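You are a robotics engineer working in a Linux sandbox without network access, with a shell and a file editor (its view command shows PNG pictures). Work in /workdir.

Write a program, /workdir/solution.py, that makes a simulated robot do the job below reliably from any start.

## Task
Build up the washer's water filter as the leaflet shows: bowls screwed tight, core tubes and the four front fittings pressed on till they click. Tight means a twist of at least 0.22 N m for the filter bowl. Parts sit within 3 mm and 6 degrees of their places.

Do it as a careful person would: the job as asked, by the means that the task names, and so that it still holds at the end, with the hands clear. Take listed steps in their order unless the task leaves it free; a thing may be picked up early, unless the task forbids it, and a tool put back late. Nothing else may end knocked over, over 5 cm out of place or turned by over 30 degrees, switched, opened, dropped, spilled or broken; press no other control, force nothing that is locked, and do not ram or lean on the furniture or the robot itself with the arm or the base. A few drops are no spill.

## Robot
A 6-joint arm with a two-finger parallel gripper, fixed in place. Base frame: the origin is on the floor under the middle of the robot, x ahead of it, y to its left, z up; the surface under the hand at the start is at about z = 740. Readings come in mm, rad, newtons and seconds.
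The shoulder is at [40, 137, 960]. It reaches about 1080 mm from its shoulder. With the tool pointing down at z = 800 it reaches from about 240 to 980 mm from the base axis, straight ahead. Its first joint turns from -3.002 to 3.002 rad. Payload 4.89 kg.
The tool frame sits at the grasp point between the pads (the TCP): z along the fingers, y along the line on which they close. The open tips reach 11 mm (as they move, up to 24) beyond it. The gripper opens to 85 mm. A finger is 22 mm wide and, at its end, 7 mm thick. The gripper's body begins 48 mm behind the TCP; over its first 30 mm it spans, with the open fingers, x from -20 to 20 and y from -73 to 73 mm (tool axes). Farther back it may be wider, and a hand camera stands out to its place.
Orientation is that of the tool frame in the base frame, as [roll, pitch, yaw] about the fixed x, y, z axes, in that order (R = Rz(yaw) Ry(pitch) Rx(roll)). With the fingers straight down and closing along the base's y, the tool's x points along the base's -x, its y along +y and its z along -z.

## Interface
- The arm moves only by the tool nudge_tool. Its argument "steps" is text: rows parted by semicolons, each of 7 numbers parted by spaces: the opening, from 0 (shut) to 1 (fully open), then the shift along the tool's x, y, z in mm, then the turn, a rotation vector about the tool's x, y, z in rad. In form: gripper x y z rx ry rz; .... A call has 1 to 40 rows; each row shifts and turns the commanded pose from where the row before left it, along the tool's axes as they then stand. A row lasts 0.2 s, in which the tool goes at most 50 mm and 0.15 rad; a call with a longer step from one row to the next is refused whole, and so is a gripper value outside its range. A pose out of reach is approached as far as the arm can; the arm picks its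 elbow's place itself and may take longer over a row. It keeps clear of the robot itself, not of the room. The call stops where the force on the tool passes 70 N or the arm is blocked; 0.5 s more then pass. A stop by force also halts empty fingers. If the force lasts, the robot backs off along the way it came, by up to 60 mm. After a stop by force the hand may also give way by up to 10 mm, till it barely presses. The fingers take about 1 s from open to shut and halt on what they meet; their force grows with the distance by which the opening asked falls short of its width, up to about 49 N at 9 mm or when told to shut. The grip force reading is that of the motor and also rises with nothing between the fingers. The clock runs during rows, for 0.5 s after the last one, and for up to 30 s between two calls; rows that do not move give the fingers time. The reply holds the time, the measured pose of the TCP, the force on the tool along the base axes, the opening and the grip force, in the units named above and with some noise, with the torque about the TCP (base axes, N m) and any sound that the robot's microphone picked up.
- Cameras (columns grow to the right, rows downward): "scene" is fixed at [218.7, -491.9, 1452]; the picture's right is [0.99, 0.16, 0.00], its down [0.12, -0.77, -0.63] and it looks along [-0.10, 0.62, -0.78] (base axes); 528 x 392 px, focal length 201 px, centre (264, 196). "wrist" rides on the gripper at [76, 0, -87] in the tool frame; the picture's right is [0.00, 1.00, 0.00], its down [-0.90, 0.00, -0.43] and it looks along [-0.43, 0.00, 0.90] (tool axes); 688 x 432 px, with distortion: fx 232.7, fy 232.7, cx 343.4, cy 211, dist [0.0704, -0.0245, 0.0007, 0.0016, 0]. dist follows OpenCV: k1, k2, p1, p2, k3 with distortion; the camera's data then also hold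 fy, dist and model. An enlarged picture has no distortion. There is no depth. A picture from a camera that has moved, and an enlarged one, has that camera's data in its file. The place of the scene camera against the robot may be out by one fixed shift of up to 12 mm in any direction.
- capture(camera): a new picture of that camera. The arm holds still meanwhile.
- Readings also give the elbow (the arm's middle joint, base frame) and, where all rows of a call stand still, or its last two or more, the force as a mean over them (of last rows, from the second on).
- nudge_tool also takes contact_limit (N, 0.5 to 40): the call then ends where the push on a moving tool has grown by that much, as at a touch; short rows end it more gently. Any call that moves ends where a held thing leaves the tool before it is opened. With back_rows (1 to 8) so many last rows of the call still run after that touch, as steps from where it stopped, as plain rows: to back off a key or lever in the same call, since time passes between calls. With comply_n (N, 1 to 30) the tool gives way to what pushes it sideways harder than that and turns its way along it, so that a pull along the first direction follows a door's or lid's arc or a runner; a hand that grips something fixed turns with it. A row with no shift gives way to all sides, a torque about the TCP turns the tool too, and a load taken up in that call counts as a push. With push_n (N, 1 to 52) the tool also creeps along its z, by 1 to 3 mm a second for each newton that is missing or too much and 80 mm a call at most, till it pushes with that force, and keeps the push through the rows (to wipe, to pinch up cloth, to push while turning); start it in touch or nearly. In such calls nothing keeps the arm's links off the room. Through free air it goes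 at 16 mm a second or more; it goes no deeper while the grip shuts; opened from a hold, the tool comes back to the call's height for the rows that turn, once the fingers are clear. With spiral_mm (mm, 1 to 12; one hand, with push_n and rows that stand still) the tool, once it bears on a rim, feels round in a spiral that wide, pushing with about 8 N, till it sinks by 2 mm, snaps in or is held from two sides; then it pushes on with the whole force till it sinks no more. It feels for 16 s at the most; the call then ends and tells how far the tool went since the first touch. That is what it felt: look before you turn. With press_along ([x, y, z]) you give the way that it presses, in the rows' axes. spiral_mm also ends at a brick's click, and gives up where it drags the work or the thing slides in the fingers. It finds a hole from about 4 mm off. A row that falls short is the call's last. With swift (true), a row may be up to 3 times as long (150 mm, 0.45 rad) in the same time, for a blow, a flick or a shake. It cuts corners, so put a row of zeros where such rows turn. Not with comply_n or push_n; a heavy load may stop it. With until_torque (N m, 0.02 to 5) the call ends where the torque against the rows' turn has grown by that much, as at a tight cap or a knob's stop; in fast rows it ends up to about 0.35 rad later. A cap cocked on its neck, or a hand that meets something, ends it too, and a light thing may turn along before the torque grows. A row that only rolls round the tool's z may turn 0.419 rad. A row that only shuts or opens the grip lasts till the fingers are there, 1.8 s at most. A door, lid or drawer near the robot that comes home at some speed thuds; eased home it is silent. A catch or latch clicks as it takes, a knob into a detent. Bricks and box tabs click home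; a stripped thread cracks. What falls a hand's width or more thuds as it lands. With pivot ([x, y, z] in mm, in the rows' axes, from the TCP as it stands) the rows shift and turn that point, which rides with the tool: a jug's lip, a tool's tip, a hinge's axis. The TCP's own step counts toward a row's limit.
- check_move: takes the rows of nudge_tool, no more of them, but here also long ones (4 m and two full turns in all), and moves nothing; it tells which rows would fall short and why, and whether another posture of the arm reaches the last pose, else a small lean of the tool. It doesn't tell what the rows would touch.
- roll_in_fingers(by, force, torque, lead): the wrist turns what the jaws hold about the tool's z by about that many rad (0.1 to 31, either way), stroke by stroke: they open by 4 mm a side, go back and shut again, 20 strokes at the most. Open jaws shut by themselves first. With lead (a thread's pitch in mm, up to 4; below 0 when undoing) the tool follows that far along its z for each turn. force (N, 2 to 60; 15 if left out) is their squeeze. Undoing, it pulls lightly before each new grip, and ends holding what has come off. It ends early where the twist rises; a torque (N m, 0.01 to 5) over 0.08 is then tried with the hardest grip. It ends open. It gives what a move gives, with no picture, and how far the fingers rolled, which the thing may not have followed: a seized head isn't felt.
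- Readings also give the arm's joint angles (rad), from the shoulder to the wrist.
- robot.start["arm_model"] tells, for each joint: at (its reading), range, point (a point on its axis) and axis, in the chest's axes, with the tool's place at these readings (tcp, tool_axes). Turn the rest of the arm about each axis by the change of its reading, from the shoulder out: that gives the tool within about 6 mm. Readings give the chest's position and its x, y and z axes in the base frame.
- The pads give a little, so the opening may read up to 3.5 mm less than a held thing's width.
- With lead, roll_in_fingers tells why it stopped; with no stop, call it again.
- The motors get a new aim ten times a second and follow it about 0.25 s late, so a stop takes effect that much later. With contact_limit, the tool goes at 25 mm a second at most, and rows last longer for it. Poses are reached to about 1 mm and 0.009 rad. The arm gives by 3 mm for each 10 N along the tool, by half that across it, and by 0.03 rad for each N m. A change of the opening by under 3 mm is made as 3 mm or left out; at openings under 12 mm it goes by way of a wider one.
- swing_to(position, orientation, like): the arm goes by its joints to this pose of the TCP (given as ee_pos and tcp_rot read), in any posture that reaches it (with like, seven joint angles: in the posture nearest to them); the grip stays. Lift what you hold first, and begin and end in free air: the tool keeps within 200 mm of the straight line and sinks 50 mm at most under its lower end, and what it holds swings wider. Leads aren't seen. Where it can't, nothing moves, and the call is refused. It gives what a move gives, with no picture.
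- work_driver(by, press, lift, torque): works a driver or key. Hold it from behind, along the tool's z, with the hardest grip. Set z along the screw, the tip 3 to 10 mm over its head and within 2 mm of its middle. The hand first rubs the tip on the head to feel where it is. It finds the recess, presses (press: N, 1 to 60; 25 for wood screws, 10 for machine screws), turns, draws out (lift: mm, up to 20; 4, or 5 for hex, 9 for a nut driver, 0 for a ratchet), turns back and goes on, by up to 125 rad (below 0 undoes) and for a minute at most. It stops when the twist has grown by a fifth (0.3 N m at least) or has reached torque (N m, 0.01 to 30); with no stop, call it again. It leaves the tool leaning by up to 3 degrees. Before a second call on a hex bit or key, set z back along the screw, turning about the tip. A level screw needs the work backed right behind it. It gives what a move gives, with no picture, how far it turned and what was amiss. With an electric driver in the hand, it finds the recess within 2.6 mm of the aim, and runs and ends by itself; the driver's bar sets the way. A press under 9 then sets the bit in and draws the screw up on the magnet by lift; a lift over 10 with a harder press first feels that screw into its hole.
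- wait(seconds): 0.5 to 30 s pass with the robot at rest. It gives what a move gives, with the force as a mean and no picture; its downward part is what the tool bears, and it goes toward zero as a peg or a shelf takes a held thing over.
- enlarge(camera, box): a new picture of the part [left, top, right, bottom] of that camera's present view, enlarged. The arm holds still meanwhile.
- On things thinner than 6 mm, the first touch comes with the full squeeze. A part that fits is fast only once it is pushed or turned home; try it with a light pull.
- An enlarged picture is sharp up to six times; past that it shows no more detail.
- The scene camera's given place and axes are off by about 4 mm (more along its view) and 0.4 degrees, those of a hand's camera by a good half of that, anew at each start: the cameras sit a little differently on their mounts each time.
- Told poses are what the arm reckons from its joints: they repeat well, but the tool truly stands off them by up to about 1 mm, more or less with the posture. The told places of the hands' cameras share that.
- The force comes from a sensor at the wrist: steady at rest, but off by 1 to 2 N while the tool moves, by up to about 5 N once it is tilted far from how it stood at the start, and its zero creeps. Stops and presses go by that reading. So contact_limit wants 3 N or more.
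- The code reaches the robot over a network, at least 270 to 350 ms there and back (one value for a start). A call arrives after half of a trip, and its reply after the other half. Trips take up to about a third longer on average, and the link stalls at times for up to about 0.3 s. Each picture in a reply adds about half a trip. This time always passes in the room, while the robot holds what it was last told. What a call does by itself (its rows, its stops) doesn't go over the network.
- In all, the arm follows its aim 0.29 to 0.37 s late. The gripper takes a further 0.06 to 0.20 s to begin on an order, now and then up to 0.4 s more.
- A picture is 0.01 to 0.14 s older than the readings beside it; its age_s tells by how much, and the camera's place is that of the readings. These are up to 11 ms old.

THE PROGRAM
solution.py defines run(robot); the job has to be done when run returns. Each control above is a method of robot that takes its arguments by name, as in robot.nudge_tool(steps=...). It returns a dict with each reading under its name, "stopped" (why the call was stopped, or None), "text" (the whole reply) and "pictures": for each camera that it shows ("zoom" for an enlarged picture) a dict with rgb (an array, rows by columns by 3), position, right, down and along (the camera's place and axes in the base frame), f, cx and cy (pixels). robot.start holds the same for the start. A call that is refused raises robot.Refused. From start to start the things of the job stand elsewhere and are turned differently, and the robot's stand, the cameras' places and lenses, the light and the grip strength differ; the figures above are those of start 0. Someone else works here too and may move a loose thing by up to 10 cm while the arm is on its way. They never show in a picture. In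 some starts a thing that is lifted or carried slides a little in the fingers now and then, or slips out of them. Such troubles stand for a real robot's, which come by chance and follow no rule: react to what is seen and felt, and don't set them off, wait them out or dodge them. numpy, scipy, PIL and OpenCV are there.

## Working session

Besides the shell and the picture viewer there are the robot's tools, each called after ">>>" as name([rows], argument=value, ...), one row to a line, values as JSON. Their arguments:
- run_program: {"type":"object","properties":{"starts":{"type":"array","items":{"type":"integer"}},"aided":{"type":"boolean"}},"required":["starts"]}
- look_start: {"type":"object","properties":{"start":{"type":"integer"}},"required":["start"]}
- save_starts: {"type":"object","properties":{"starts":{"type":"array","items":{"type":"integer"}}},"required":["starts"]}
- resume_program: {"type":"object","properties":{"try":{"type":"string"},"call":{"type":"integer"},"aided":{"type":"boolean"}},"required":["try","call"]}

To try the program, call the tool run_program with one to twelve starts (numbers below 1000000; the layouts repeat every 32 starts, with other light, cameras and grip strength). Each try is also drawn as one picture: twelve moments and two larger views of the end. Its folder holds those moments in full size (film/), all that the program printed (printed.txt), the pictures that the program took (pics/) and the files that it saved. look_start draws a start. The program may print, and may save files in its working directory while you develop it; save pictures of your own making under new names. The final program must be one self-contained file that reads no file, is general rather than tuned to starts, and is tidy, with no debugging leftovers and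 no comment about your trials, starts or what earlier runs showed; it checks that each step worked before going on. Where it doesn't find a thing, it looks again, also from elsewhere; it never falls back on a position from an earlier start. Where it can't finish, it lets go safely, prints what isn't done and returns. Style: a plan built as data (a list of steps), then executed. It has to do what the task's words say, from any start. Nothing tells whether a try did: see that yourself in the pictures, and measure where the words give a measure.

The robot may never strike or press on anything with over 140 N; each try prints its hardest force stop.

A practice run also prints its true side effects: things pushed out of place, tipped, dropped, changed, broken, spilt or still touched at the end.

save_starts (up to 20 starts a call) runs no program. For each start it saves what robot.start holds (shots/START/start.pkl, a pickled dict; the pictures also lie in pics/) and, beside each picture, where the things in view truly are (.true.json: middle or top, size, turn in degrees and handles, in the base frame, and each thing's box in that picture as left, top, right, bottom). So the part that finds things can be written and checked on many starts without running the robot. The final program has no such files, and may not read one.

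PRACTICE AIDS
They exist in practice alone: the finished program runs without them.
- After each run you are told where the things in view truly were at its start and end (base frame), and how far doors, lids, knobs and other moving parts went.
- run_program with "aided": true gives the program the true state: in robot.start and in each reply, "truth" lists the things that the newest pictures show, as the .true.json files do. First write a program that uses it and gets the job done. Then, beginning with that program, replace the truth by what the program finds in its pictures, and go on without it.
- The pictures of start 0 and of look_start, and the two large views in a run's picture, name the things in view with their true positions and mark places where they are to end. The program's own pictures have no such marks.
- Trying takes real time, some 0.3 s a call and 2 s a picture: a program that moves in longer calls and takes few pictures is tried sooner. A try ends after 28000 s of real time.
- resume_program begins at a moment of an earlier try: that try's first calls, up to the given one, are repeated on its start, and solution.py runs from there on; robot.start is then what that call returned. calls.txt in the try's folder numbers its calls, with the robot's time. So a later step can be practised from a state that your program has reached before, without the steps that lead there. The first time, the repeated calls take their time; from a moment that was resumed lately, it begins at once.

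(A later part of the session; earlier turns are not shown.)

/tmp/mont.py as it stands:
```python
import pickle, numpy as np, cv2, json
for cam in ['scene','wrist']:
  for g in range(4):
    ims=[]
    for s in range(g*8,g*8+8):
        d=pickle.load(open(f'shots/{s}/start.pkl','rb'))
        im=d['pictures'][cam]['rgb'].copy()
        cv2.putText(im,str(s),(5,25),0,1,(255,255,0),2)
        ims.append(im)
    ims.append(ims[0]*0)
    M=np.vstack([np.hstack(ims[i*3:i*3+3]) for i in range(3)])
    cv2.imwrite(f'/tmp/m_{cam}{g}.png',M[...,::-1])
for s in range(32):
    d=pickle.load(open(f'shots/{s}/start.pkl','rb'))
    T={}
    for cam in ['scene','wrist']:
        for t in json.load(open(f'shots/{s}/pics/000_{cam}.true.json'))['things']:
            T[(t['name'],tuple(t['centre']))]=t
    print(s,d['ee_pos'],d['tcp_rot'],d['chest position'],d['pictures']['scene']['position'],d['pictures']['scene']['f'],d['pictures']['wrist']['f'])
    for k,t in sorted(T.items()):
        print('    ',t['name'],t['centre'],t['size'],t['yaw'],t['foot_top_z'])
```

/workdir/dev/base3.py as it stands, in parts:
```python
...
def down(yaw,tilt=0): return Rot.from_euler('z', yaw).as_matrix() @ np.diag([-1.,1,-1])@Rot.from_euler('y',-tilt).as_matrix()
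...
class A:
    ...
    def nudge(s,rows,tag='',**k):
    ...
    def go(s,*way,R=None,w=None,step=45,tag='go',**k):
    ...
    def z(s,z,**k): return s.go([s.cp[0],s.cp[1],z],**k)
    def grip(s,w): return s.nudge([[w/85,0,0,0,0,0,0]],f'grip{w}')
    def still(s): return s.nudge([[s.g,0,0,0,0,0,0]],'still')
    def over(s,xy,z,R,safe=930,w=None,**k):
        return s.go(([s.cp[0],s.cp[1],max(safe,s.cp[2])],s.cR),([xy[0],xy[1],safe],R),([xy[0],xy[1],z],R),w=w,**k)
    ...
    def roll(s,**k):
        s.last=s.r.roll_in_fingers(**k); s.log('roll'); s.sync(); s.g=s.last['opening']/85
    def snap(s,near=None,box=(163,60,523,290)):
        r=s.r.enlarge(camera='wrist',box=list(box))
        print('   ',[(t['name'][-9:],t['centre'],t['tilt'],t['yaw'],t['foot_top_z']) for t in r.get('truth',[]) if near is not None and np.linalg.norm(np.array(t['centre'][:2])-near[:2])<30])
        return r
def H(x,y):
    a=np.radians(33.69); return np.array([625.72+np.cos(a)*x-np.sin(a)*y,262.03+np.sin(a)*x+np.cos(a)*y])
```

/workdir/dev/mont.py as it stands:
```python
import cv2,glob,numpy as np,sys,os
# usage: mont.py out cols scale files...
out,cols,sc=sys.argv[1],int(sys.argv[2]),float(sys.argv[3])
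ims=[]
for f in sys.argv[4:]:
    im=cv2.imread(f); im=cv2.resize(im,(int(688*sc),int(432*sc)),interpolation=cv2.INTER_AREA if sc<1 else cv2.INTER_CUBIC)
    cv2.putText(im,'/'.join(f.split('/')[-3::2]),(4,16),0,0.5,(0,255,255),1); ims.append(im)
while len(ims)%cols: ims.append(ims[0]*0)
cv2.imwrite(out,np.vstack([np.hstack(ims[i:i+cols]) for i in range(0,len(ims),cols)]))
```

```bash
cd /workdir && d=$(ls -d runs/* | tail -1); head -24 $d/printed.txt | cut -c1-330; tail -2 $d/calls.txt; python3 dev/mont.py /tmp/m.png 4 0.55 $d/pics/*zoom.png
```

```text
4 go p[441.5, 377.6, 775.8] e[-0.5 -0.4  0.1] r[-2.  1.  3.] F[0.1, 0.0, 0.0] T[-0.01, 0.02, 0.02] o18.3 g0.1 
5 grip0 p[441.5, 377.4, 775.8] e[-0.5 -0.6  0.1] r[-0. -0.  3.] F[-0.3, 0.2, 0.0] T[-0.04, -0.04, 0.03] o8.6 g48.9 
7 go p[441.8, 377.3, 899.6] e[-0.2 -0.7 -0.4] r[-0. -0.  3.] F[-0.1, 0.1, -0.9] T[-0.01, -0.01, -0.02] o8.6 g48.5 
10 go p[664.1, 349.9, 819.9] e[-0.1 -0.1 -0.1] r[-0. -0.  3.] F[-0.6, 0.6, -0.7] T[-0.11, -0.08, 0.01] o8.6 g48.7 
12 go p[664.3, 349.9, 809.4] e[ 0.1 -0.1  0. ] r[-0. -0.  3.] F[-0.2, 0.7, 0.4] T[-0.1, -0.04, 0.02] o8.6 g48.8 ['stopped in row 8: TOUCH']
    [('seal ring', [681.0, 333.0, 789.0], 1, -46.0, [787.0, 791.0])]
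14 grip16 p[664.3, 349.9, 809.4] e[ 0.1 -0.1  0. ] r[-0. -0.  3.] F[-0.3, 0.6, -0.1] T[-0.1, -0.04, 0.02] o16.0 g0.1 
16 go p[664.0, 349.9, 849.7] e[-0.2 -0.1 -0.3] r[-0. -0.  3.] F[-0.3, 0.0, -0.7] T[-0.01, -0.07, -0.01] o16.4 g0.0 
    [('seal ring', [680.0, 334.0, 772.0], 0, -45.0, [770.0, 774.0])]
18 go p[681.0, 332.7, 814.6] e[-0.2 -0.3 -0.4] r[-0.  3.  1.] F[0.3, 0.2, -0.3] T[-0.02, 0.03, 0.0] o47.2 g0.2 
22 go p[681.3, 332.1, 795.1] e[ 0.1 -0.9  0. ] r[-3.  0.  1.] F[0.0, -0.4, 0.2] T[0.05, -0.01, 0.0] o47.6 g1.0 ['stopped in row 13: TOUCH']
23 go p[681.2, 332.6, 848.8] e[ 0.  -0.4 -1.2] r[-0. -0.  3.] F[-0.4, -0.3, -0.9] T[0.05, -0.04, -0.03] o47.2 g0.1 
    [('seal ring', [680.0, 334.0, 772.0], 0, -45.0, [770.0, 774.0])]
27 go p[512.7, 413.7, 810.7] e[-0.3 -0.3 -1.3] r[-0. -0.  3.] F[-0.2, 0.3, -0.8] T[-0.06, -0.05, 0.01] o35.1 g0.1 
29 grip0 p[512.8, 413.6, 810.8] e[-0.2 -0.4 -1.2] r[-0. -0.  3.] F[-0.3, 0.2, -0.6] T[-0.04, -0.08, 0.02] o14.8 g48.9 
30 go p[513.0, 413.5, 898.9] e[ 0.  -0.5 -1.1] r[-0. -0.  3.] F[-0.2, -0.1, -0.7] T[0.01, -0.01, 0.0] o14.8 g48.9 
32 go p[681.4, 332.3, 853.7] e[ 0.2 -0.7 -1.3] r[-0. -0.  1.] F[-0.1, -0.1, -0.2] T[0.03, 0.0, 0.01] o14.8 g49.6 
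51 push45 p[679.2, 332.3, 836.4] e[ -2.   -0.7 -18.6] r[ 17. -10.  -4.] F[4.5, 9.7, 7.0] T[0.46, -0.13, 0.04] o14.8 g48.6 ['the tool went since the first touch: [-2.4, -0.9, -0.4]']
54 grip35 p[679.0, 332.1, 836.8] e[ -2.2  -0.9 -18.2] r[15. -9. -4.] F[0.2, 0.2, -0.4] T[-0.01, 0.02, 0.03] o35.1 g0.0 
55 go p[677.3, 328.2, 907.2] e[ -3.9  -4.8 -22.8] r[ -4.  -4. -13.] F[0.0, 0.4, -0.2] T[-0.04, 0.01, -0.01] o35.1 g0.1 
56 fix p[681.2, 333.8, 930.4] e[0.  0.8 0.4] r[3. 3. 2.] F[-0.5, 0.1, -0.5] T[0.02, -0.06, 0.01] o35.1 g0.1 
    [('seal ring', [680.0, 334.0, 772.0], 0, -45.0, [770.0, 774.0]), ('core tube', [680.0, 334.0, 811.0], 0, -40.0, [771.0, 850.0])]
60 go p[553.6, 576.8, 809.3] e[-1.4  0.8  1.3] r[1. 1. 3.] F[-0.1, 0.2, 0.0] T[-0.02, -0.05, 0.01] o55.4 g0.1 
62 fix p[555.0, 575.5, 808.0] e[ 0.  -0.5  0. ] r[ 3. -0.  3.] F[-0.4, 0.3, -0.2] T[-0.02, -0.06, 0.02] o55.4 g0.0 
51 139.0 s enlarge
52 140.3 s nudge_tool
```

View /tmp/m.png

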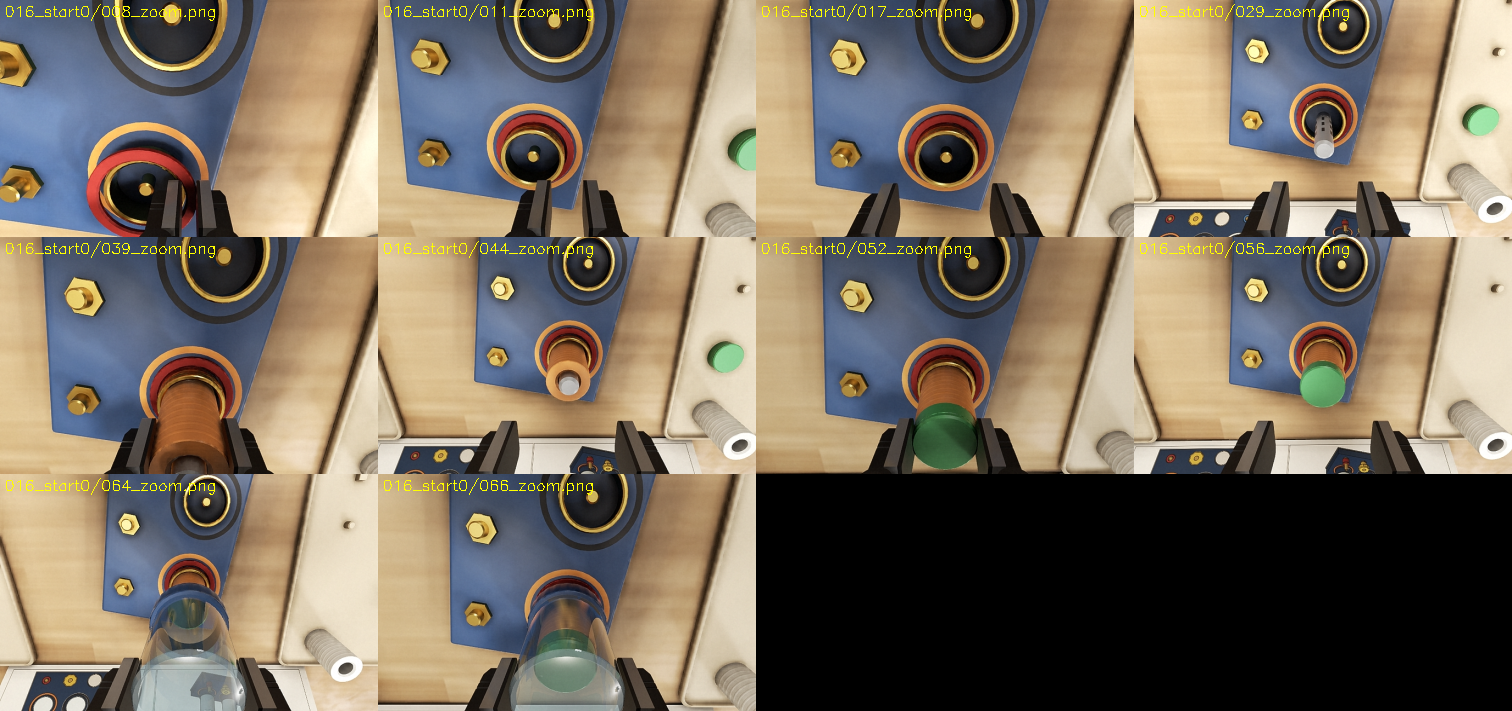

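```bash
cd /workdir && cat dev/base3.py > solution.py && cat >> solution.py <<'E'
def run(robot):
    a=A(robot)
    N=np.array([681.2,333.0]); R=a.R
    a.go(a.cp+[.4,-.5,-2],tag='seat'); a.snap(N)
    for i in range(3):
        a.roll(by=4,force=25,torque=.3,lead=3); a.snap(N)
    print(a.last['text'])
    a.z(940); a.snap(N)
E
```

```text
(no output)
```

>>> resume_program(try="016_start0", call=52, aided=true)

```text
start 0: the program ran to its end; ended at 207 s after 10 calls; force stops 0; side effects: none; picture: runs/017_start0/film.png
truly, at the start (base frame, mm): filter head middle [626.0, 263.0, 763.0], turned 34.0 degrees; seal ring middle [339.0, 481.0, 755.0], turned -45.0 degrees; sediment cartridge middle [615.0, 516.0, 780.0], turned -45.0 degrees; cartridge cap middle [442.0, 583.0, 752.0], turned -45.0 degrees; seal ring middle [399.0, 421.0, 755.0], turned -45.0 degrees; carbon cartridge middle [495.0, 636.0, 780.0], turned -45.0 degrees; cartridge cap middle [502.0, 523.0, 752.0], turned -45.0 degrees; seal ring middle [459.0, 361.0, 755.0], turned -45.0 degrees; resin cartridge middle [555.0, 576.0, 780.0], turned -45.0 degrees; cartridge cap middle [562.0, 463.0, 752.0], turned -45.0 degrees; core tube middle [392.0, 534.0, 784.0], turned -45.0 degrees; filter bowl middle [916.0, 194.0, 793.0], turned -45.0 degrees; core tube middle [452.0, 474.0, 784.0], turned -45.0 degrees; filter bowl middle [976.0, 134.0, 793.0], turned -45.0 degrees; core tube middle [513.0, 414.0, 784.0], turned -45.0 degrees; filter bowl middle [1036.0, 74.0, 793.0], turned -45.0 degrees
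truly, at the end (base frame, mm): filter head middle [626.0, 263.0, 763.0], turned 34.0 degrees; seal ring middle [339.0, 481.0, 755.0], turned -45.0 degrees; sediment cartridge middle [615.0, 516.0, 780.0], turned -45.0 degrees; cartridge cap middle [442.0, 583.0, 752.0], turned -45.0 degrees; seal ring middle [399.0, 421.0, 755.0], turned -45.0 degrees; carbon cartridge middle [495.0, 636.0, 780.0], turned -45.0 degrees; cartridge cap middle [502.0, 523.0, 752.0], turned -45.0 degrees; seal ring middle [680.0, 334.0, 772.0], turned -45.0 degrees; resin cartridge middle [680.0, 333.0, 805.0], turned -36.0 degrees; cartridge cap middle [680.0, 332.0, 847.0], turned -43.0 degrees; core tube middle [392.0, 534.0, 784.0], turned -45.0 degrees; filter bowl middle [680.0, 334.0, 826.0], turned -12.0 degrees; core tube middle [452.0, 474.0, 784.0], turned -45.0 degrees; filter bowl middle [976.0, 134.0, 793.0], turned -45.0 degrees; filter bowl middle [1036.0, 74.0, 793.0], turned -45.0 degrees; inlet hose tail middle [785.0, 42.0, 767.0], turned -45.0 degrees
'ridge cap', [680.0, 332.0, 847.0], 0, -43.0, [840.0, 853.0]), ('lter bowl', [680.0, 334.0, 831.0], 0, -45.0, [783.0, 880.0]), ('core tube', [680.0, 333.0, 811.0], 1, 0.0, [771.0, 850.0])]
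163 roll p[679.8, 333.8, 873.0] e[-1.1  0.1  0.4] r[  -0.   -2. -835.] F[-0.1, 0.2, -0.6] T[-0.03, -0.02, 0.03] o74.9 g0.1 ['fingers rolled: 3.997', 'strokes: 3']
    [('seal ring', [680.0, 334.0, 772.0], 0, -45.0, [770.0, 774.0]), ('cartridge', [680.0, 333.0, 805.0], 0, -36.0, [770.0, 840.0]), ('ridge cap', [680.0, 332.0, 847.0], 0, -43.0, [840.0, 853.0]), ('lter bowl', [680.0, 334.0, 830.0], 0, 86.0, [781.0, 878.0]), ('core tube', [680.0, 333.0, 811.0], 1, 0.0, [771.0, 850.0])]
184 roll p[680.0, 333.9, 871.4] e[ 0.2  0.1 -1.6] r[   2.   -3. -838.] F[0.1, -0.3, -0.6] T[0.03, 0.03, 0.01] o74.9 g0.1 ['fingers rolled: 3.997', 'strokes: 3']
    [('seal ring', [680.0, 334.0, 772.0], 0, -45.0, [770.0, 774.0]), ('cartridge', [680.0, 333.0, 805.0], 0, -36.0, [770.0, 840.0]), ('ridge cap', [680.0, 332.0, 847.0], 0, -43.0, [840.0, 853.0]), ('lter bowl', [680.0, 334.0, 828.0], 0, -143.0, [779.0, 876.0]), ('core tube', [680.0, 333.0, 811.0], 1, -1.0, [771.0, 850.0])]
204 roll p[680.3, 333.9, 869.9] e[ 0.3  0.  -1.5] r[   3.    2. -835.] F[0.1, -0.1, -0.6] T[-0.01, 0.03, 0.0] o75.7 g0.1 ['fingers rolled: 3.997', 'strokes: 2']
    [('seal ring', [680.0, 334.0, 772.0], 0, -45.0, [770.0, 774.0]), ('cartridge', [680.0, 333.0, 805.0], 0, -36.0, [770.0, 840.0]), ('ridge cap', [680.0, 332.0, 847.0], 0, -43.0, [840.0, 853.0]), ('lter bowl', [680.0, 334.0, 826.0], 0, -12.0, [777.0, 874.0]), ('core tube', [680.0, 333.0, 811.0], 1, -1.0, [771.0, 850.0])]
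t: 204.4
ee_pos: [680.3, 333.9, 869.9]
tcp_rot: [3.141, -0.001, 1.422]
ft_force: [0.1, -0.1, -0.6]
mean force: [0.08, 0.01, -0.66]
wrist_torque: [-0.01, 0.03, 0.0]
opening: 75.7
grasp_force: 0.1
joint angles: [0.302, 0.627, 0.0, 1.456, 2.084, 1.569, 2.021]
elbow: [296.1, 81.0, 1303.9]
chest position: [0.0, 0.1, 960.1]
chest axes: [[1.0, 0.0, 0.0], [0.0, 1.0, 0.0], [0.0, 0.0, 1.0]]
fingers rolled: 3.997
strokes: 2
206 go p[680.0, 334.0, 939.8] e[-0.3  0.1 -0.2] r[0. 0. 0.] F[-0.4, -0.6, -1.3] T[0.09, -0.07, -0.01] o75.7 g0.1 
    [('seal ring', [680.0, 334.0, 772.0], 0, -45.0, [770.0, 774.0]), ('cartridge', [680.0, 333.0, 805.0], 0, -36.0, [770.0, 840.0]), ('ridge cap', [680.0, 332.0, 847.0], 0, -43.0, [840.0, 853.0]), ('lter bowl', [680.0, 334.0, 826.0], 0, -12.0, [777.0, 874.0]), ('core tube', [680.0, 333.0, 811.0], 1, -1.0, [771.0, 850.0])]
```

```bash
cd /workdir && cat dev/base3.py > solution.py && cat >> solution.py <<'E'
def run(robot):
    a=A(robot)
    N=np.array([680.3,333.9]); R=a.R
    a.z(869)
    a.roll(by=15,force=25,torque=.3,lead=3); a.snap(N)
    print(a.last['text'])
    a.roll(by=2,force=25,torque=.4,lead=3); a.snap(N)
    a.grip(65); a.grip(0)
    for i in range(2):
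        a.nudge([[0,0,0,0,0,0,.02]]*10,'twist',until_torque=.5); a.still()
    a.grip(65)
    a.z(940); a.snap(N)
E
tail -3 runs/017_start0/calls.txt
```

```text
60 204.8 s enlarge
61 206.3 s nudge_tool
62 206.7 s enlarge
```

>>> resume_program(try="017_start0", call=61, aided=true)

```text
start 0: the program ran to its end; ended at 278 s after 14 calls; force stops 0; side effects: none; picture: runs/018_start0/film.png
truly, at the start (base frame, mm): filter head middle [626.0, 263.0, 763.0], turned 34.0 degrees; seal ring middle [339.0, 481.0, 755.0], turned -45.0 degrees; sediment cartridge middle [615.0, 516.0, 780.0], turned -45.0 degrees; cartridge cap middle [442.0, 583.0, 752.0], turned -45.0 degrees; seal ring middle [399.0, 421.0, 755.0], turned -45.0 degrees; carbon cartridge middle [495.0, 636.0, 780.0], turned -45.0 degrees; cartridge cap middle [502.0, 523.0, 752.0], turned -45.0 degrees; seal ring middle [459.0, 361.0, 755.0], turned -45.0 degrees; resin cartridge middle [555.0, 576.0, 780.0], turned -45.0 degrees; cartridge cap middle [562.0, 463.0, 752.0], turned -45.0 degrees; core tube middle [392.0, 534.0, 784.0], turned -45.0 degrees; filter bowl middle [916.0, 194.0, 793.0], turned -45.0 degrees; core tube middle [452.0, 474.0, 784.0], turned -45.0 degrees; filter bowl middle [976.0, 134.0, 793.0], turned -45.0 degrees; core tube middle [513.0, 414.0, 784.0], turned -45.0 degrees; filter bowl middle [1036.0, 74.0, 793.0], turned -45.0 degrees
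truly, at the end (base frame, mm): filter head middle [626.0, 263.0, 763.0], turned 34.0 degrees; seal ring middle [339.0, 481.0, 755.0], turned -45.0 degrees; sediment cartridge middle [615.0, 516.0, 780.0], turned -45.0 degrees; seal ring middle [399.0, 421.0, 755.0], turned -45.0 degrees; carbon cartridge middle [495.0, 636.0, 780.0], turned -45.0 degrees; seal ring middle [679.0, 334.0, 772.0], turned -45.0 degrees; resin cartridge middle [680.0, 334.0, 805.0], turned -36.0 degrees; cartridge cap middle [680.0, 333.0, 847.0], turned -43.0 degrees; core tube middle [392.0, 534.0, 784.0], turned -45.0 degrees; filter bowl middle [680.0, 334.0, 822.0], turned -54.0 degrees; core tube middle [452.0, 474.0, 784.0], turned -45.0 degrees; filter bowl middle [976.0, 134.0, 793.0], turned -45.0 degrees; filter bowl middle [1036.0, 74.0, 793.0], turned -45.0 degrees; inlet hose tail middle [785.0, 42.0, 767.0], turned -45.0 degrees; outlet hose tail middle [951.0, 10.0, 767.0], turned -45.0 degrees; pressure gauge middle [838.0, -50.0, 761.0], turned -2.0 degrees
0, 805.0], 0, -36.0, [770.0, 840.0]), ('ridge cap', [680.0, 333.0, 847.0], 0, -43.0, [840.0, 853.0]), ('lter bowl', [680.0, 334.0, 822.0], 0, -53.0, [774.0, 871.0])]
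t: 249.6
ee_pos: [680.0, 333.8, 865.1]
tcp_rot: [3.141, 0.0, 1.799]
ft_force: [0.1, 0.2, -0.8]
mean force: [0.09, 0.11, -0.79]
wrist_torque: [-0.02, 0.01, -0.01]
opening: 74.9
grasp_force: 0.0
joint angles: [0.302, 0.634, 0.0, 1.459, 2.093, 1.571, 1.644]
elbow: [298.1, 82.0, 1303.1]
chest position: [0.0, 0.1, 960.1]
chest axes: [[1.0, 0.0, 0.0], [0.0, 1.0, 0.0], [0.0, 0.0, 1.0]]
fingers rolled: 5.986
strokes: 4
stopped: the twist at the wrist rose to the torque asked for
264 roll p[679.9, 333.6, 864.6] e[-0.1 -0.2 -0.5] r[ -0.   0. -10.] F[0.1, -0.1, -0.5] T[0.01, 0.02, 0.0] o74.9 g0.0 ['fingers rolled: 0.0', 'strokes: 2', 'stopped: the twist at the wrist rose to the torque asked for']
    [('seal ring', [680.0, 334.0, 772.0], 0, -45.0, [770.0, 774.0]), ('cartridge', [680.0, 334.0, 805.0], 0, -36.0, [770.0, 840.0]), ('ridge cap', [680.0, 333.0, 847.0], 0, -43.0, [840.0, 853.0]), ('lter bowl', [680.0, 334.0, 822.0], 0, -54.0, [774.0, 871.0])]
266 grip65 p[680.0, 333.6, 864.6] e[0.1 0.  0. ] r[0. 0. 0.] F[0.3, -0.2, -0.7] T[0.01, 0.05, 0.01] o65.5 g0.0 
268 grip0 p[680.1, 333.6, 864.4] e[ 0.2  0.  -0.2] r[ 0. -0.  3.] F[1.3, 0.5, 1.0] T[-0.25, 1.07, 0.15] o50.3 g47.5 
270 twist p[680.0, 333.6, 864.2] e[0. 0. 0.] r[0. 0. 0.] F[0.0, -0.2, -0.4] T[0.22, -1.07, -0.06] o50.3 g46.7 ['stopped in row 3: the torque grew by the amount asked; the commanded pose is now the measured one']
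271 still p[680.0, 333.6, 864.0] e[ 0.   0.  -0.2] r[0. 0. 2.] F[0.1, -0.1, -0.5] T[0.22, -1.07, 0.01] o50.3 g47.0 
273 twist p[680.0, 333.6, 863.6] e[0. 0. 0.] r[0. 0. 0.] F[-1.6, -0.2, 2.1] T[-0.14, 0.63, 0.05] o50.3 g46.9 ['stopped in row 3: the torque grew by the amount asked; the commanded pose is now the measured one']
274 still p[680.0, 333.6, 863.4] e[ 0.   0.  -0.2] r[-0.  0.  3.] F[1.3, 0.5, 0.5] T[-0.24, 1.12, 0.12] o50.3 g46.9 
275 grip65 p[680.0, 333.6, 863.3] e[ 0.   0.  -0.3] r[-0.  0.  3.] F[0.4, -0.1, -0.7] T[0.0, 0.06, 0.02] o65.5 g0.0 
277 go p[679.9, 333.8, 940.3] e[-0.1  0.2  0.3] r[ 0. -1.  3.] F[-0.5, -0.3, -0.9] T[0.04, -0.07, 0.0] o65.5 g0.0 
    [('seal ring', [679.0, 334.0, 772.0], 0, -45.0, [770.0, 774.0]), ('cartridge', [680.0, 334.0, 805.0], 0, -36.0, [770.0, 840.0]), ('ridge cap', [680.0, 333.0, 847.0], 0, -43.0, [840.0, 853.0]), ('lter bowl', [680.0, 334.0, 822.0], 0, -54.0, [774.0, 871.0])]
```

```bash
cd /workdir && d=$(ls -d runs/* | tail -1); head -18 $d/printed.txt | cut -c1-430; tail -2 $d/calls.txt
```

```text
208 go p[680.1, 334.1, 868.8] e[ 0.2  0.2 -0.2] r[0. 0. 0.] F[-0.4, -0.3, -0.6] T[0.04, -0.05, 0.02] o75.7 g0.0 
250 roll p[680.0, 333.8, 865.1] e[ 0.1 -0.1 -3.9] r[ -2.  -1. 376.] F[0.1, 0.2, -0.8] T[-0.02, 0.01, -0.01] o74.9 g0.0 ['fingers rolled: 5.986', 'strokes: 4', 'stopped: the twist at the wrist rose to the torque asked for']
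    [('seal ring', [680.0, 334.0, 772.0], 0, -45.0, [770.0, 774.0]), ('cartridge', [680.0, 333.0, 805.0], 0, -36.0, [770.0, 840.0]), ('ridge cap', [680.0, 333.0, 847.0], 0, -43.0, [840.0, 853.0]), ('lter bowl', [680.0, 334.0, 822.0], 0, -53.0, [774.0, 871.0])]
t: 249.6
ee_pos: [680.0, 333.8, 865.1]
tcp_rot: [3.141, 0.0, 1.799]
ft_force: [0.1, 0.2, -0.8]
mean force: [0.09, 0.11, -0.79]
wrist_torque: [-0.02, 0.01, -0.01]
opening: 74.9
grasp_force: 0.0
joint angles: [0.302, 0.634, 0.0, 1.459, 2.093, 1.571, 1.644]
elbow: [298.1, 82.0, 1303.1]
chest position: [0.0, 0.1, 960.1]
chest axes: [[1.0, 0.0, 0.0], [0.0, 1.0, 0.0], [0.0, 0.0, 1.0]]
fingers rolled: 5.986
strokes: 4
stopped: the twist at the wrist rose to the torque asked for
74 276.9 s nudge_tool
75 277.2 s enlarge
```

```bash
cd /workdir && cat runs/018_start0/calls.txt | tail -15 | head -5; cat dev/base3.py > solution.py && cat >> solution.py <<'E'
def run(robot):
    a=A(robot)
    N=np.array([680.3,333.9]); R=a.R
    a.grip(60); a.grip(47)
    def tw(d):
        a.last=robot.nudge_tool(steps=f'{a.g} 0 0 0 0 0 {d}; {a.g} 0 0 0 0 0 0')
        r=a.last; print(d,r['tcp_rot'][2],r['wrist_torque'],r['grasp_force'],r.get('stopped'),'heard' in r['text'])
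    for i in range(6): tw(-.01)
    a.snap(N)
    for i in range(14): tw(.01)
    a.snap(N)
    for i in range(8): tw(.03)
    r=a.snap(N); print([t for t in r['truth'] if 'head' in t['name']])
E
```

```text
61 206.3 s nudge_tool
62 207.8 s nudge_tool
63 249.6 s roll_in_fingers
64 250.0 s enlarge
65 264.0 s roll_in_fingers
```

>>> resume_program(try="018_start0", call=63, aided=true)

```text
start 0: the program ran to its end; ended at 297 s after 33 calls; force stops 0; side effects: wf bowl0 is still touched; picture: runs/019_start0/film.png
truly, at the start (base frame, mm): filter head middle [626.0, 263.0, 763.0], turned 34.0 degrees; seal ring middle [339.0, 481.0, 755.0], turned -45.0 degrees; sediment cartridge middle [615.0, 516.0, 780.0], turned -45.0 degrees; cartridge cap middle [442.0, 583.0, 752.0], turned -45.0 degrees; seal ring middle [399.0, 421.0, 755.0], turned -45.0 degrees; carbon cartridge middle [495.0, 636.0, 780.0], turned -45.0 degrees; cartridge cap middle [502.0, 523.0, 752.0], turned -45.0 degrees; seal ring middle [459.0, 361.0, 755.0], turned -45.0 degrees; resin cartridge middle [555.0, 576.0, 780.0], turned -45.0 degrees; cartridge cap middle [562.0, 463.0, 752.0], turned -45.0 degrees; core tube middle [392.0, 534.0, 784.0], turned -45.0 degrees; filter bowl middle [916.0, 194.0, 793.0], turned -45.0 degrees; core tube middle [452.0, 474.0, 784.0], turned -45.0 degrees; filter bowl middle [976.0, 134.0, 793.0], turned -45.0 degrees; core tube middle [513.0, 414.0, 784.0], turned -45.0 degrees; filter bowl middle [1036.0, 74.0, 793.0], turned -45.0 degrees
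truly, at the end (base frame, mm): filter head middle [626.0, 263.0, 763.0], turned 34.0 degrees; sediment cartridge middle [615.0, 516.0, 780.0], turned -45.0 degrees; seal ring middle [399.0, 421.0, 755.0], turned -45.0 degrees; carbon cartridge middle [495.0, 636.0, 780.0], turned -45.0 degrees; cartridge cap middle [502.0, 523.0, 752.0], turned -45.0 degrees; seal ring middle [680.0, 334.0, 772.0], turned -46.0 degrees; resin cartridge middle [680.0, 333.0, 805.0], turned -36.0 degrees; cartridge cap middle [680.0, 333.0, 847.0], turned -43.0 degrees; core tube middle [392.0, 534.0, 784.0], turned -45.0 degrees; filter bowl middle [680.0, 334.0, 822.0], turned -54.0 degrees; core tube middle [452.0, 474.0, 784.0], turned -45.0 degrees; filter bowl middle [976.0, 134.0, 793.0], turned -45.0 degrees; filter bowl middle [1036.0, 74.0, 793.0], turned -45.0 degrees; inlet hose tail middle [785.0, 42.0, 767.0], turned -45.0 degrees; outlet hose tail middle [951.0, 10.0, 767.0], turned -45.0 degrees; pressure gauge middle [838.0, -50.0, 761.0], turned -2.0 degrees
251 grip60 p[680.1, 333.8, 865.1] e[0. 0. 0.] r[0. 0. 0.] F[0.0, 0.1, -0.7] T[0.0, 0.0, -0.02] o60.8 g0.0 
253 grip47 p[680.1, 333.8, 865.2] e[0.  0.  0.1] r[ 0. -1.  1.] F[0.1, 0.0, 0.9] T[-0.12, 0.48, 0.01] o50.7 g16.4 
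-0.01 1.803 [0.01, -0.24, -0.24] 16.3 None False
-0.01 1.808 [-0.13, 0.53, -0.07] 16.1 None False
-0.01 1.819 [-0.04, 0.07, -0.4] 16.2 None False
-0.01 1.829 [-0.03, 0.33, -0.35] 18.9 None False
-0.01 1.84 [-0.09, 0.43, -0.28] 18.2 None False
-0.01 1.848 [-0.12, 0.46, -0.19] 18.9 None False
    [('seal ring', [680.0, 334.0, 772.0], 0, -45.0, [770.0, 774.0]), ('cartridge', [680.0, 333.0, 805.0], 0, -36.0, [770.0, 840.0]), ('ridge cap', [680.0, 333.0, 847.0], 0, -43.0, [840.0, 853.0]), ('lter bowl', [680.0, 334.0, 822.0], 0, -53.0, [774.0, 871.0])]
0.01 1.854 [-0.06, -0.05, -0.09] 18.2 None False
0.01 1.85 [0.1, -0.49, 0.32] 18.4 None False
0.01 1.843 [-0.11, 0.33, 0.41] 18.6 None False
0.01 1.836 [-0.11, 0.48, 0.42] 18.8 None False
0.01 1.824 [-0.01, 0.04, 0.62] 18.5 None False
0.01 1.812 [0.04, -0.4, 0.28] 19.2 None False
0.01 1.805 [0.11, -0.45, 0.37] 19.3 None False
0.01 1.796 [0.04, -0.15, 0.39] 19.3 None False
0.01 1.786 [-0.11, 0.41, 0.51] 19.6 None False
0.01 1.775 [0.07, -0.45, 0.41] 19.8 None False
0.01 1.761 [0.01, -0.36, 0.37] 19.7 None False
0.01 1.754 [0.1, -0.52, 0.33] 20.1 None False
0.01 1.745 [0.07, -0.45, 0.36] 20.3 None False
0.01 1.733 [-0.06, 0.36, 0.5] 20.2 None False
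    [('seal ring', [680.0, 334.0, 772.0], 0, -46.0, [770.0, 774.0]), ('cartridge', [680.0, 333.0, 805.0], 0, -36.0, [770.0, 840.0]), ('ridge cap', [680.0, 333.0, 847.0], 0, -43.0, [840.0, 853.0]), ('lter bowl', [680.0, 334.0, 822.0], 0, -54.0, [774.0, 871.0])]
0.03 1.705 [-0.07, 0.36, 0.45] 20.1 None False
0.03 1.67 [-0.09, 0.3, 0.33] 20.2 None False
0.03 1.644 [0.07, -0.01, 0.42] 20.7 None False
0.03 1.613 [0.12, -0.19, 0.43] 21.0 None False
0.03 1.581 [0.05, -0.09, 0.44] 19.6 None False
0.03 1.552 [-0.02, 0.4, 0.26] 18.7 None False
0.03 1.524 [0.08, -0.03, 0.55] 18.0 None False
0.03 1.49 [0.03, -0.02, 0.47] 18.4 None False
    [('seal ring', [680.0, 334.0, 772.0], 0, -46.0, [770.0, 774.0]), ('cartridge', [680.0, 333.0, 805.0], 0, -36.0, [770.0, 840.0]), ('ridge cap', [680.0, 333.0, 847.0], 0, -43.0, [840.0, 853.0]), ('lter bowl', [680.0, 334.0, 822.0], 0, -54.0, [774.0, 871.0])]
[{'name': 'filter head', 'centre': [626.0, 263.0, 763.0], 'size': [274.0, 139.0, 46.0], 'yaw': 34.0, 'tilt': 0, 'foot_top_z': [740.0, 786.0]}]
```

```bash
cd /workdir && d=$(ls -d runs/* | tail -1); head -12 $d/printed.txt | cut -c1-430
```

```text
251 grip60 p[680.1, 333.8, 865.1] e[0. 0. 0.] r[0. 0. 0.] F[0.0, 0.1, -0.7] T[0.0, 0.0, -0.02] o60.8 g0.0 
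253 grip47 p[680.1, 333.8, 865.2] e[0.  0.  0.1] r[ 0. -1.  1.] F[0.1, 0.0, 0.9] T[-0.12, 0.48, 0.01] o50.7 g16.4 
-0.01 1.803 [0.01, -0.24, -0.24] 16.3 None False
-0.01 1.808 [-0.13, 0.53, -0.07] 16.1 None False
-0.01 1.819 [-0.04, 0.07, -0.4] 16.2 None False
-0.01 1.829 [-0.03, 0.33, -0.35] 18.9 None False
-0.01 1.84 [-0.09, 0.43, -0.28] 18.2 None False
-0.01 1.848 [-0.12, 0.46, -0.19] 18.9 None False
    [('seal ring', [680.0, 334.0, 772.0], 0, -45.0, [770.0, 774.0]), ('cartridge', [680.0, 333.0, 805.0], 0, -36.0, [770.0, 840.0]), ('ridge cap', [680.0, 333.0, 847.0], 0, -43.0, [840.0, 853.0]), ('lter bowl', [680.0, 334.0, 822.0], 0, -53.0, [774.0, 871.0])]
0.01 1.854 [-0.06, -0.05, -0.09] 18.2 None False
0.01 1.85 [0.1, -0.49, 0.32] 18.4 None False
0.01 1.843 [-0.11, 0.33, 0.41] 18.6 None False
```

```bash
cd /workdir && cat dev/base3.py > solution.py && cat >> solution.py <<'E'
def run(robot):
    a=A(robot)
    R=down(np.radians(123.7))
    for name,P,foot,up,w,x,Rp in [('wheel',[852,110],745,38,55,33.75,down(0)),('gauge',[838,-50],745,36,58,-33.75,down(0)),('blue',[785,42],745,28,42,-101.25,down(0)),('red',[951,10],745,28,42,101.25,down(0))]:
        print(name); N=H(x,-43.3)+[0,.7]
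        a.over(P,foot+up,Rp,w=w,safe=930); a.grip(0); a.z(930)
        a.over(N,790+up,R); a.snap(N)
        a.z(770+up,step=2,contact_limit=4)
        r=a.z(758+up,step=2,contact_limit=40); a.still(); a.snap(N)
        a.grip(w); a.z(930); a.snap(N)
E
```

```text
(no output)
```

>>> resume_program(try="018_start0", call=74, aided=true)

```text
start 0: the program ran to its end; ended at 386 s after 49 calls; force stops 0; side effects: none; picture: runs/020_start0/film.png
truly, at the start (base frame, mm): filter head middle [626.0, 263.0, 763.0], turned 34.0 degrees; seal ring middle [339.0, 481.0, 755.0], turned -45.0 degrees; sediment cartridge middle [615.0, 516.0, 780.0], turned -45.0 degrees; cartridge cap middle [442.0, 583.0, 752.0], turned -45.0 degrees; seal ring middle [399.0, 421.0, 755.0], turned -45.0 degrees; carbon cartridge middle [495.0, 636.0, 780.0], turned -45.0 degrees; cartridge cap middle [502.0, 523.0, 752.0], turned -45.0 degrees; seal ring middle [459.0, 361.0, 755.0], turned -45.0 degrees; resin cartridge middle [555.0, 576.0, 780.0], turned -45.0 degrees; cartridge cap middle [562.0, 463.0, 752.0], turned -45.0 degrees; core tube middle [392.0, 534.0, 784.0], turned -45.0 degrees; filter bowl middle [916.0, 194.0, 793.0], turned -45.0 degrees; core tube middle [452.0, 474.0, 784.0], turned -45.0 degrees; filter bowl middle [976.0, 134.0, 793.0], turned -45.0 degrees; core tube middle [513.0, 414.0, 784.0], turned -45.0 degrees; filter bowl middle [1036.0, 74.0, 793.0], turned -45.0 degrees
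truly, at the end (base frame, mm): filter head middle [626.0, 263.0, 763.0], turned 34.0 degrees; seal ring middle [339.0, 481.0, 755.0], turned -45.0 degrees; sediment cartridge middle [615.0, 516.0, 780.0], turned -45.0 degrees; cartridge cap middle [442.0, 583.0, 752.0], turned -45.0 degrees; carbon cartridge middle [495.0, 636.0, 780.0], turned -45.0 degrees; cartridge cap middle [502.0, 523.0, 752.0], turned -45.0 degrees; seal ring middle [679.0, 334.0, 772.0], turned -45.0 degrees; resin cartridge middle [680.0, 334.0, 805.0], turned -36.0 degrees; cartridge cap middle [680.0, 333.0, 847.0], turned -43.0 degrees; core tube middle [392.0, 534.0, 784.0], turned -45.0 degrees; filter bowl middle [680.0, 334.0, 822.0], turned -54.0 degrees; core tube middle [452.0, 474.0, 784.0], turned -45.0 degrees; filter bowl middle [976.0, 134.0, 793.0], turned -45.0 degrees; filter bowl middle [1036.0, 74.0, 793.0], turned -45.0 degrees; inlet hose tail middle [567.0, 172.0, 798.0], turned 79.0 degrees; outlet hose tail middle [757.0, 121.0, 750.0], turned -25.0 degrees
6.0])]
blue
338 go p[785.1, 41.2, 772.9] e[ 0.1 -0.8 -0.1] r[1. 0. 4.] F[-0.1, 0.2, -1.0] T[-0.04, 0.01, 0.03] o42.1 g0.0 
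339 grip0 p[785.1, 41.1, 773.0] e[ 0.1 -0.9  0. ] r[1. 0. 6.] F[0.2, 0.0, -0.3] T[-0.03, 0.03, 0.01] o22.6 g48.7 
341 go p[784.7, 41.2, 930.1] e[-0.3 -0.8  0.1] r[1. 0. 6.] F[-0.2, -0.4, -0.8] T[0.03, -0.04, 0.04] o22.6 g49.3 
346 go p[565.6, 169.2, 817.8] e[ 0.1 -1.3 -0.2] r[-3.  0.  4.] F[0.1, -0.4, -1.4] T[0.06, 0.02, 0.02] o22.6 g49.0 
    [('hose tail', [566.0, 169.0, 812.0], 0, 79.0, [790.0, 834.0])]
349 go p[566.0, 169.7, 812.9] e[ 0.5 -0.8  0. ] r[-3.  0.  4.] F[-0.4, -0.2, -0.6] T[0.09, -0.07, 0.04] o22.6 g49.5 ['stopped in row 5: TOUCH']
353 go p[566.6, 171.0, 800.9] e[ 1.1  0.5 14.9] r[ 2. -7.  3.] F[-7.3, 5.6, 35.5] T[0.05, 0.05, 0.01] o22.6 g48.7 
354 still p[566.6, 171.0, 800.9] e[ 1.1  0.5 14.9] r[ 2. -7.  3.] F[-7.1, 5.6, 35.6] T[0.03, 0.06, 0.01] o22.6 g49.1 
    [('hose tail', [568.0, 170.0, 797.0], 4, 78.0, [774.0, 820.0])]
356 grip42 p[567.1, 171.1, 800.4] e[ 1.6  0.6 14.4] r[ 1. -6.  4.] F[-0.1, -0.4, -0.2] T[0.04, -0.02, 0.01] o42.5 g0.1 
358 go p[565.6, 169.1, 930.3] e[ 0.1 -1.4  0.3] r[2. 1. 4.] F[-0.6, -0.8, -0.9] T[0.1, -0.09, 0.02] o42.5 g0.1 
    [('hose tail', [567.0, 172.0, 798.0], 0, 79.0, [775.0, 820.0])]
red
364 go p[951.9, 9.0, 773.0] e[ 0.9 -1.   0. ] r[2. 3. 2.] F[-0.1, -0.3, -1.1] T[0.03, 0.0, 0.02] o42.5 g0.0 
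366 grip0 p[951.8, 9.2, 773.3] e[ 0.8 -0.8  0.3] r[2. 2. 2.] F[0.1, 0.7, -0.5] T[0.03, -0.01, 0.02] o22.6 g48.2 
368 go p[951.2, 9.8, 930.1] e[ 0.2 -0.2  0.1] r[2. 2. 2.] F[-0.5, -0.3, -1.2] T[0.03, -0.06, 0.02] o22.6 g48.7 
373 go p[733.8, 282.1, 817.9] e[-0.2 -0.8 -0.1] r[-2. -1. -0.] F[-0.6, -0.4, -0.8] T[0.03, -0.1, 0.02] o22.6 g47.9 
    [('hose tail', [735.0, 281.0, 812.0], 0, 78.0, [789.0, 834.0])]
375 go p[734.2, 281.7, 813.4] e[ 0.2 -1.2  0. ] r[-1. -2. -1.] F[-0.4, -0.1, -0.2] T[0.03, -0.09, 0.04] o22.6 g49.0 ['stopped in row 5: TOUCH']
379 go p[736.5, 277.2, 799.8] e[ 2.5 -5.7 13.8] r[ -8. -10.  -0.] F[-0.4, -12.4, 26.8] T[-0.06, 0.17, 0.07] o22.2 g48.4 
380 still p[736.5, 277.2, 799.8] e[ 2.5 -5.7 13.8] r[ -8. -10.  -0.] F[0.2, -13.4, 26.4] T[-0.14, 0.17, 0.07] o22.2 g48.5 
    [('hose tail', [743.0, 268.0, 796.0], 47, 69.0, [769.0, 824.0])]
383 grip42 p[736.6, 276.9, 799.8] e[ 2.6 -6.  13.8] r[ -8. -10.  -2.] F[0.0, 0.1, -0.9] T[-0.02, 0.01, 0.0] o42.5 g0.0 
385 go p[733.7, 282.0, 929.3] e[-0.3 -0.9 -0.7] r[-2. -1. -1.] F[-0.4, -0.7, -1.2] T[0.09, -0.05, 0.01] o42.5 g0.1 
    []
```

```bash
cd /workdir && d=$(ls -d runs/* | tail -1); head -48 $d/printed.txt | cut -c1-230; python3 dev/mont.py /tmp/m.png 4 0.55 $d/pics/*zoom.png
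```

```text
wheel
281 go p[851.0, 110.3, 782.0] e[-1.   0.3 -1. ] r[ 4.  5. -4.] F[-0.3, 0.0, -0.6] T[0.02, -0.04, 0.01] o55.8 g0.0 
284 grip0 p[851.0, 110.2, 782.5] e[-1.   0.2 -0.5] r[ 4.  4. -4.] F[-0.2, -0.1, -0.3] T[0.03, -0.02, 0.02] o37.8 g47.1 
285 go p[851.8, 109.6, 930.0] e[-0.2 -0.4  0. ] r[ 4.  4. -4.] F[-0.4, -0.3, -1.0] T[0.03, -0.06, -0.01] o37.8 g46.9 
290 go p[677.3, 245.5, 827.4] e[-0.5  0.1 -0.6] r[ 0. -0. -3.] F[-0.2, -0.2, -1.1] T[0.02, -0.01, 0.0] o37.8 g47.3 
    []
294 go p[677.3, 245.8, 813.1] e[-0.5  0.4  0. ] r[-1. -1. -3.] F[0.0, -0.1, 0.1] T[0.02, -0.06, 0.02] o37.8 g47.3 ['stopped in row 10: TOUCH']
297 go p[677.7, 246.2, 811.3] e[-0.1  0.8 15.3] r[-3. -0. -3.] F[-5.8, -0.4, 32.3] T[-0.09, 0.34, 0.05] o37.8 g47.0 ['heard: snap']
298 still p[677.7, 246.2, 811.3] e[-0.1  0.8 15.3] r[-3. -0. -3.] F[-5.2, -0.4, 31.8] T[-0.14, 0.35, 0.05] o37.8 g46.9 
    []
301 grip55 p[677.8, 246.2, 811.3] e[-0.   0.8 15.3] r[-6.  3. -1.] F[-0.1, -0.1, 0.0] T[-0.01, -0.04, 0.0] o55.4 g0.2 
303 go p[677.1, 245.2, 929.9] e[-0.7 -0.2 -0.1] r[ 4.  2. -2.] F[0.0, -0.5, -1.1] T[0.06, 0.0, 0.0] o55.4 g0.1 
    []
gauge
308 go p[836.8, -50.3, 780.9] e[-1.2 -0.3 -0.1] r[ 2.  2. -4.] F[0.0, 0.2, -0.7] T[-0.04, -0.02, 0.01] o58.5 g0.1 
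311 grip0 p[836.8, -50.3, 781.0] e[-1.2 -0.3 -0. ] r[ 2.  2. -4.] F[-0.3, 0.3, -0.3] T[-0.06, -0.05, 0.01] o41.0 g46.7 
313 go p[836.6, -50.1, 929.1] e[-1.4 -0.1 -0.9] r[ 2.  2. -4.] F[-0.3, -0.1, -1.4] T[0.01, -0.03, 0.03] o41.0 g46.9 
314 fix p[839.0, -49.8, 929.8] e[ 1.   0.2 -0.2] r[2. 2. 6.] F[-0.7, -0.5, -1.6] T[0.06, -0.11, 0.02] o41.0 g46.9 
319 go p[621.4, 207.1, 826.0] e[-0.3 -0.9 -0. ] r[4. 1. 2.] F[-0.3, -0.2, -1.1] T[0.02, -0.07, 0.01] o41.0 g46.5 
    [('ure gauge', [621.0, 208.0, 806.0], 0, 122.0, [790.0, 822.0])]
323 go p[621.5, 207.4, 811.3] e[-0.2 -0.6  0. ] r[3. 3. 2.] F[-0.2, 0.1, 0.5] T[-0.02, -0.05, 0.02] o41.0 g47.0 ['stopped in row 11: TOUCH']
325 go p[622.0, 207.7, 809.1] e[ 0.3 -0.3 15.1] r[ 4. -1.  6.] F[-10.2, 0.9, 35.7] T[-0.01, 0.21, 0.05] o41.0 g47.3 ['heard: snap']
327 still p[622.1, 207.7, 809.0] e[ 0.4 -0.3 15. ] r[ 4. -1.  6.] F[-10.1, 0.7, 35.4] T[0.03, 0.2, 0.06] o41.0 g46.7 
    [('ure gauge', [622.0, 209.0, 790.0], 0, 122.0, [774.0, 806.0])]
330 grip58 p[622.0, 207.7, 809.0] e[ 0.3 -0.3 15. ] r[ 4. -1.  4.] F[-0.4, -0.3, -0.1] T[0.03, -0.06, 0.01] o58.1 g0.0 
332 go p[621.4, 206.7, 930.0] e[-0.3 -1.3  0. ] r[ 3. -2.  4.] F[-0.9, -0.6, -1.0] T[0.08, -0.11, 0.0] o58.1 g0.0 
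    [('ure gauge', [622.0, 209.0, 790.0], 0, 122.0, [774.0, 806.0])]
blue
338 go p[785.1, 41.2, 772.9] e[ 0.1 -0.8 -0.1] r[1. 0. 4.] F[-0.1, 0.2, -1.0] T[-0.04, 0.01, 0.03] o42.1 g0.0 
339 grip0 p[785.1, 41.1, 773.0] e[ 0.1 -0.9  0. ] r[1. 0. 6.] F[0.2, 0.0, -0.3] T[-0.03, 0.03, 0.01] o22.6 g48.7 
341 go p[784.7, 41.2, 930.1] e[-0.3 -0.8  0.1] r[1. 0. 6.] F[-0.2, -0.4, -0.8] T[0.03, -0.04, 0.04] o22.6 g49.3 
346 go p[565.6, 169.2, 817.8] e[ 0.1 -1.3 -0.2] r[-3.  0.  4.] F[0.1, -0.4, -1.4] T[0.06, 0.02, 0.02] o22.6 g49.0 
    [('hose tail', [566.0, 169.0, 812.0], 0, 79.0, [790.0, 834.0])]
349 go p[566.0, 169.7, 812.9] e[ 0.5 -0.8  0. ] r[-3.  0.  4.] F[-0.4, -0.2, -0.6] T[0.09, -0.07, 0.04] o22.6 g49.5 ['stopped in row 5: TOUCH']
353 go p[566.6, 171.0, 800.9] e[ 1.1  0.5 14.9] r[ 2. -7.  3.] F[-7.3, 5.6, 35.5] T[0.05, 0.05, 0.01] o22.6 g48.7 
354 still p[566.6, 171.0, 800.9] e[ 1.1  0.5 14.9] r[ 2. -7.  3.] F[-7.1, 5.6, 35.6] T[0.03, 0.06, 0.01] o22.6 g49.1 
    [('hose tail', [568.0, 170.0, 797.0], 4, 78.0, [774.0, 820.0])]
356 grip42 p[567.1, 171.1, 800.4] e[ 1.6  0.6 14.4] r[ 1. -6.  4.] F[-0.1, -0.4, -0.2] T[0.04, -0.02, 0.01] o42.5 g0.1 
358 go p[565.6, 169.1, 930.3] e[ 0.1 -1.4  0.3] r[2. 1. 4.] F[-0.6, -0.8, -0.9] T[0.1, -0.09, 0.02] o42.5 g0.1 
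    [('hose tail', [567.0, 172.0, 798.0], 0, 79.0, [775.0, 820.0])]
red
364 go p[951.9, 9.0, 773.0] e[ 0.9 -1.   0. ] r[2. 3. 2.] F[-0.1, -0.3, -1.1] T[0.03, 0.0, 0.02] o42.5 g0.0 
366 grip0 p[951.8, 9.2, 773.3] e[ 0.8 -0.8  0.3] r[2. 2. 2.] F[0.1, 0.7, -0.5] T[0.03, -0.01, 0.02] o22.6 g48.2 
368 go p[951.2, 9.8, 930.1] e[ 0.2 -0.2  0.1] r[2. 2. 2.] F[-0.5, -0.3, -1.2] T[0.03, -0.06, 0.02] o22.6 g48.7 
373 go p[733.8, 282.1, 817.9] e[-0.2 -0.8 -0.1] r[-2. -1. -0.] F[-0.6, -0.4, -0.8] T[0.03, -0.1, 0.02] o22.6 g47.9 
    [('hose tail', [735.0, 281.0, 812.0], 0, 78.0, [789.0, 834.0])]
375 go p[734.2, 281.7, 813.4] e[ 0.2 -1.2  0. ] r[-1. -2. -1.] F[-0.4, -0.1, -0.2] T[0.03, -0.09, 0.04] o22.6 g49.0 ['stopped in row 5: TOUCH']
379 go p[736.5, 277.2, 799.8] e[ 2.5 -5.7 13.8] r[ -8. -10.  -0.] F[-0.4, -12.4, 26.8] T[-0.06, 0.17, 0.07] o22.2 g48.4 
```

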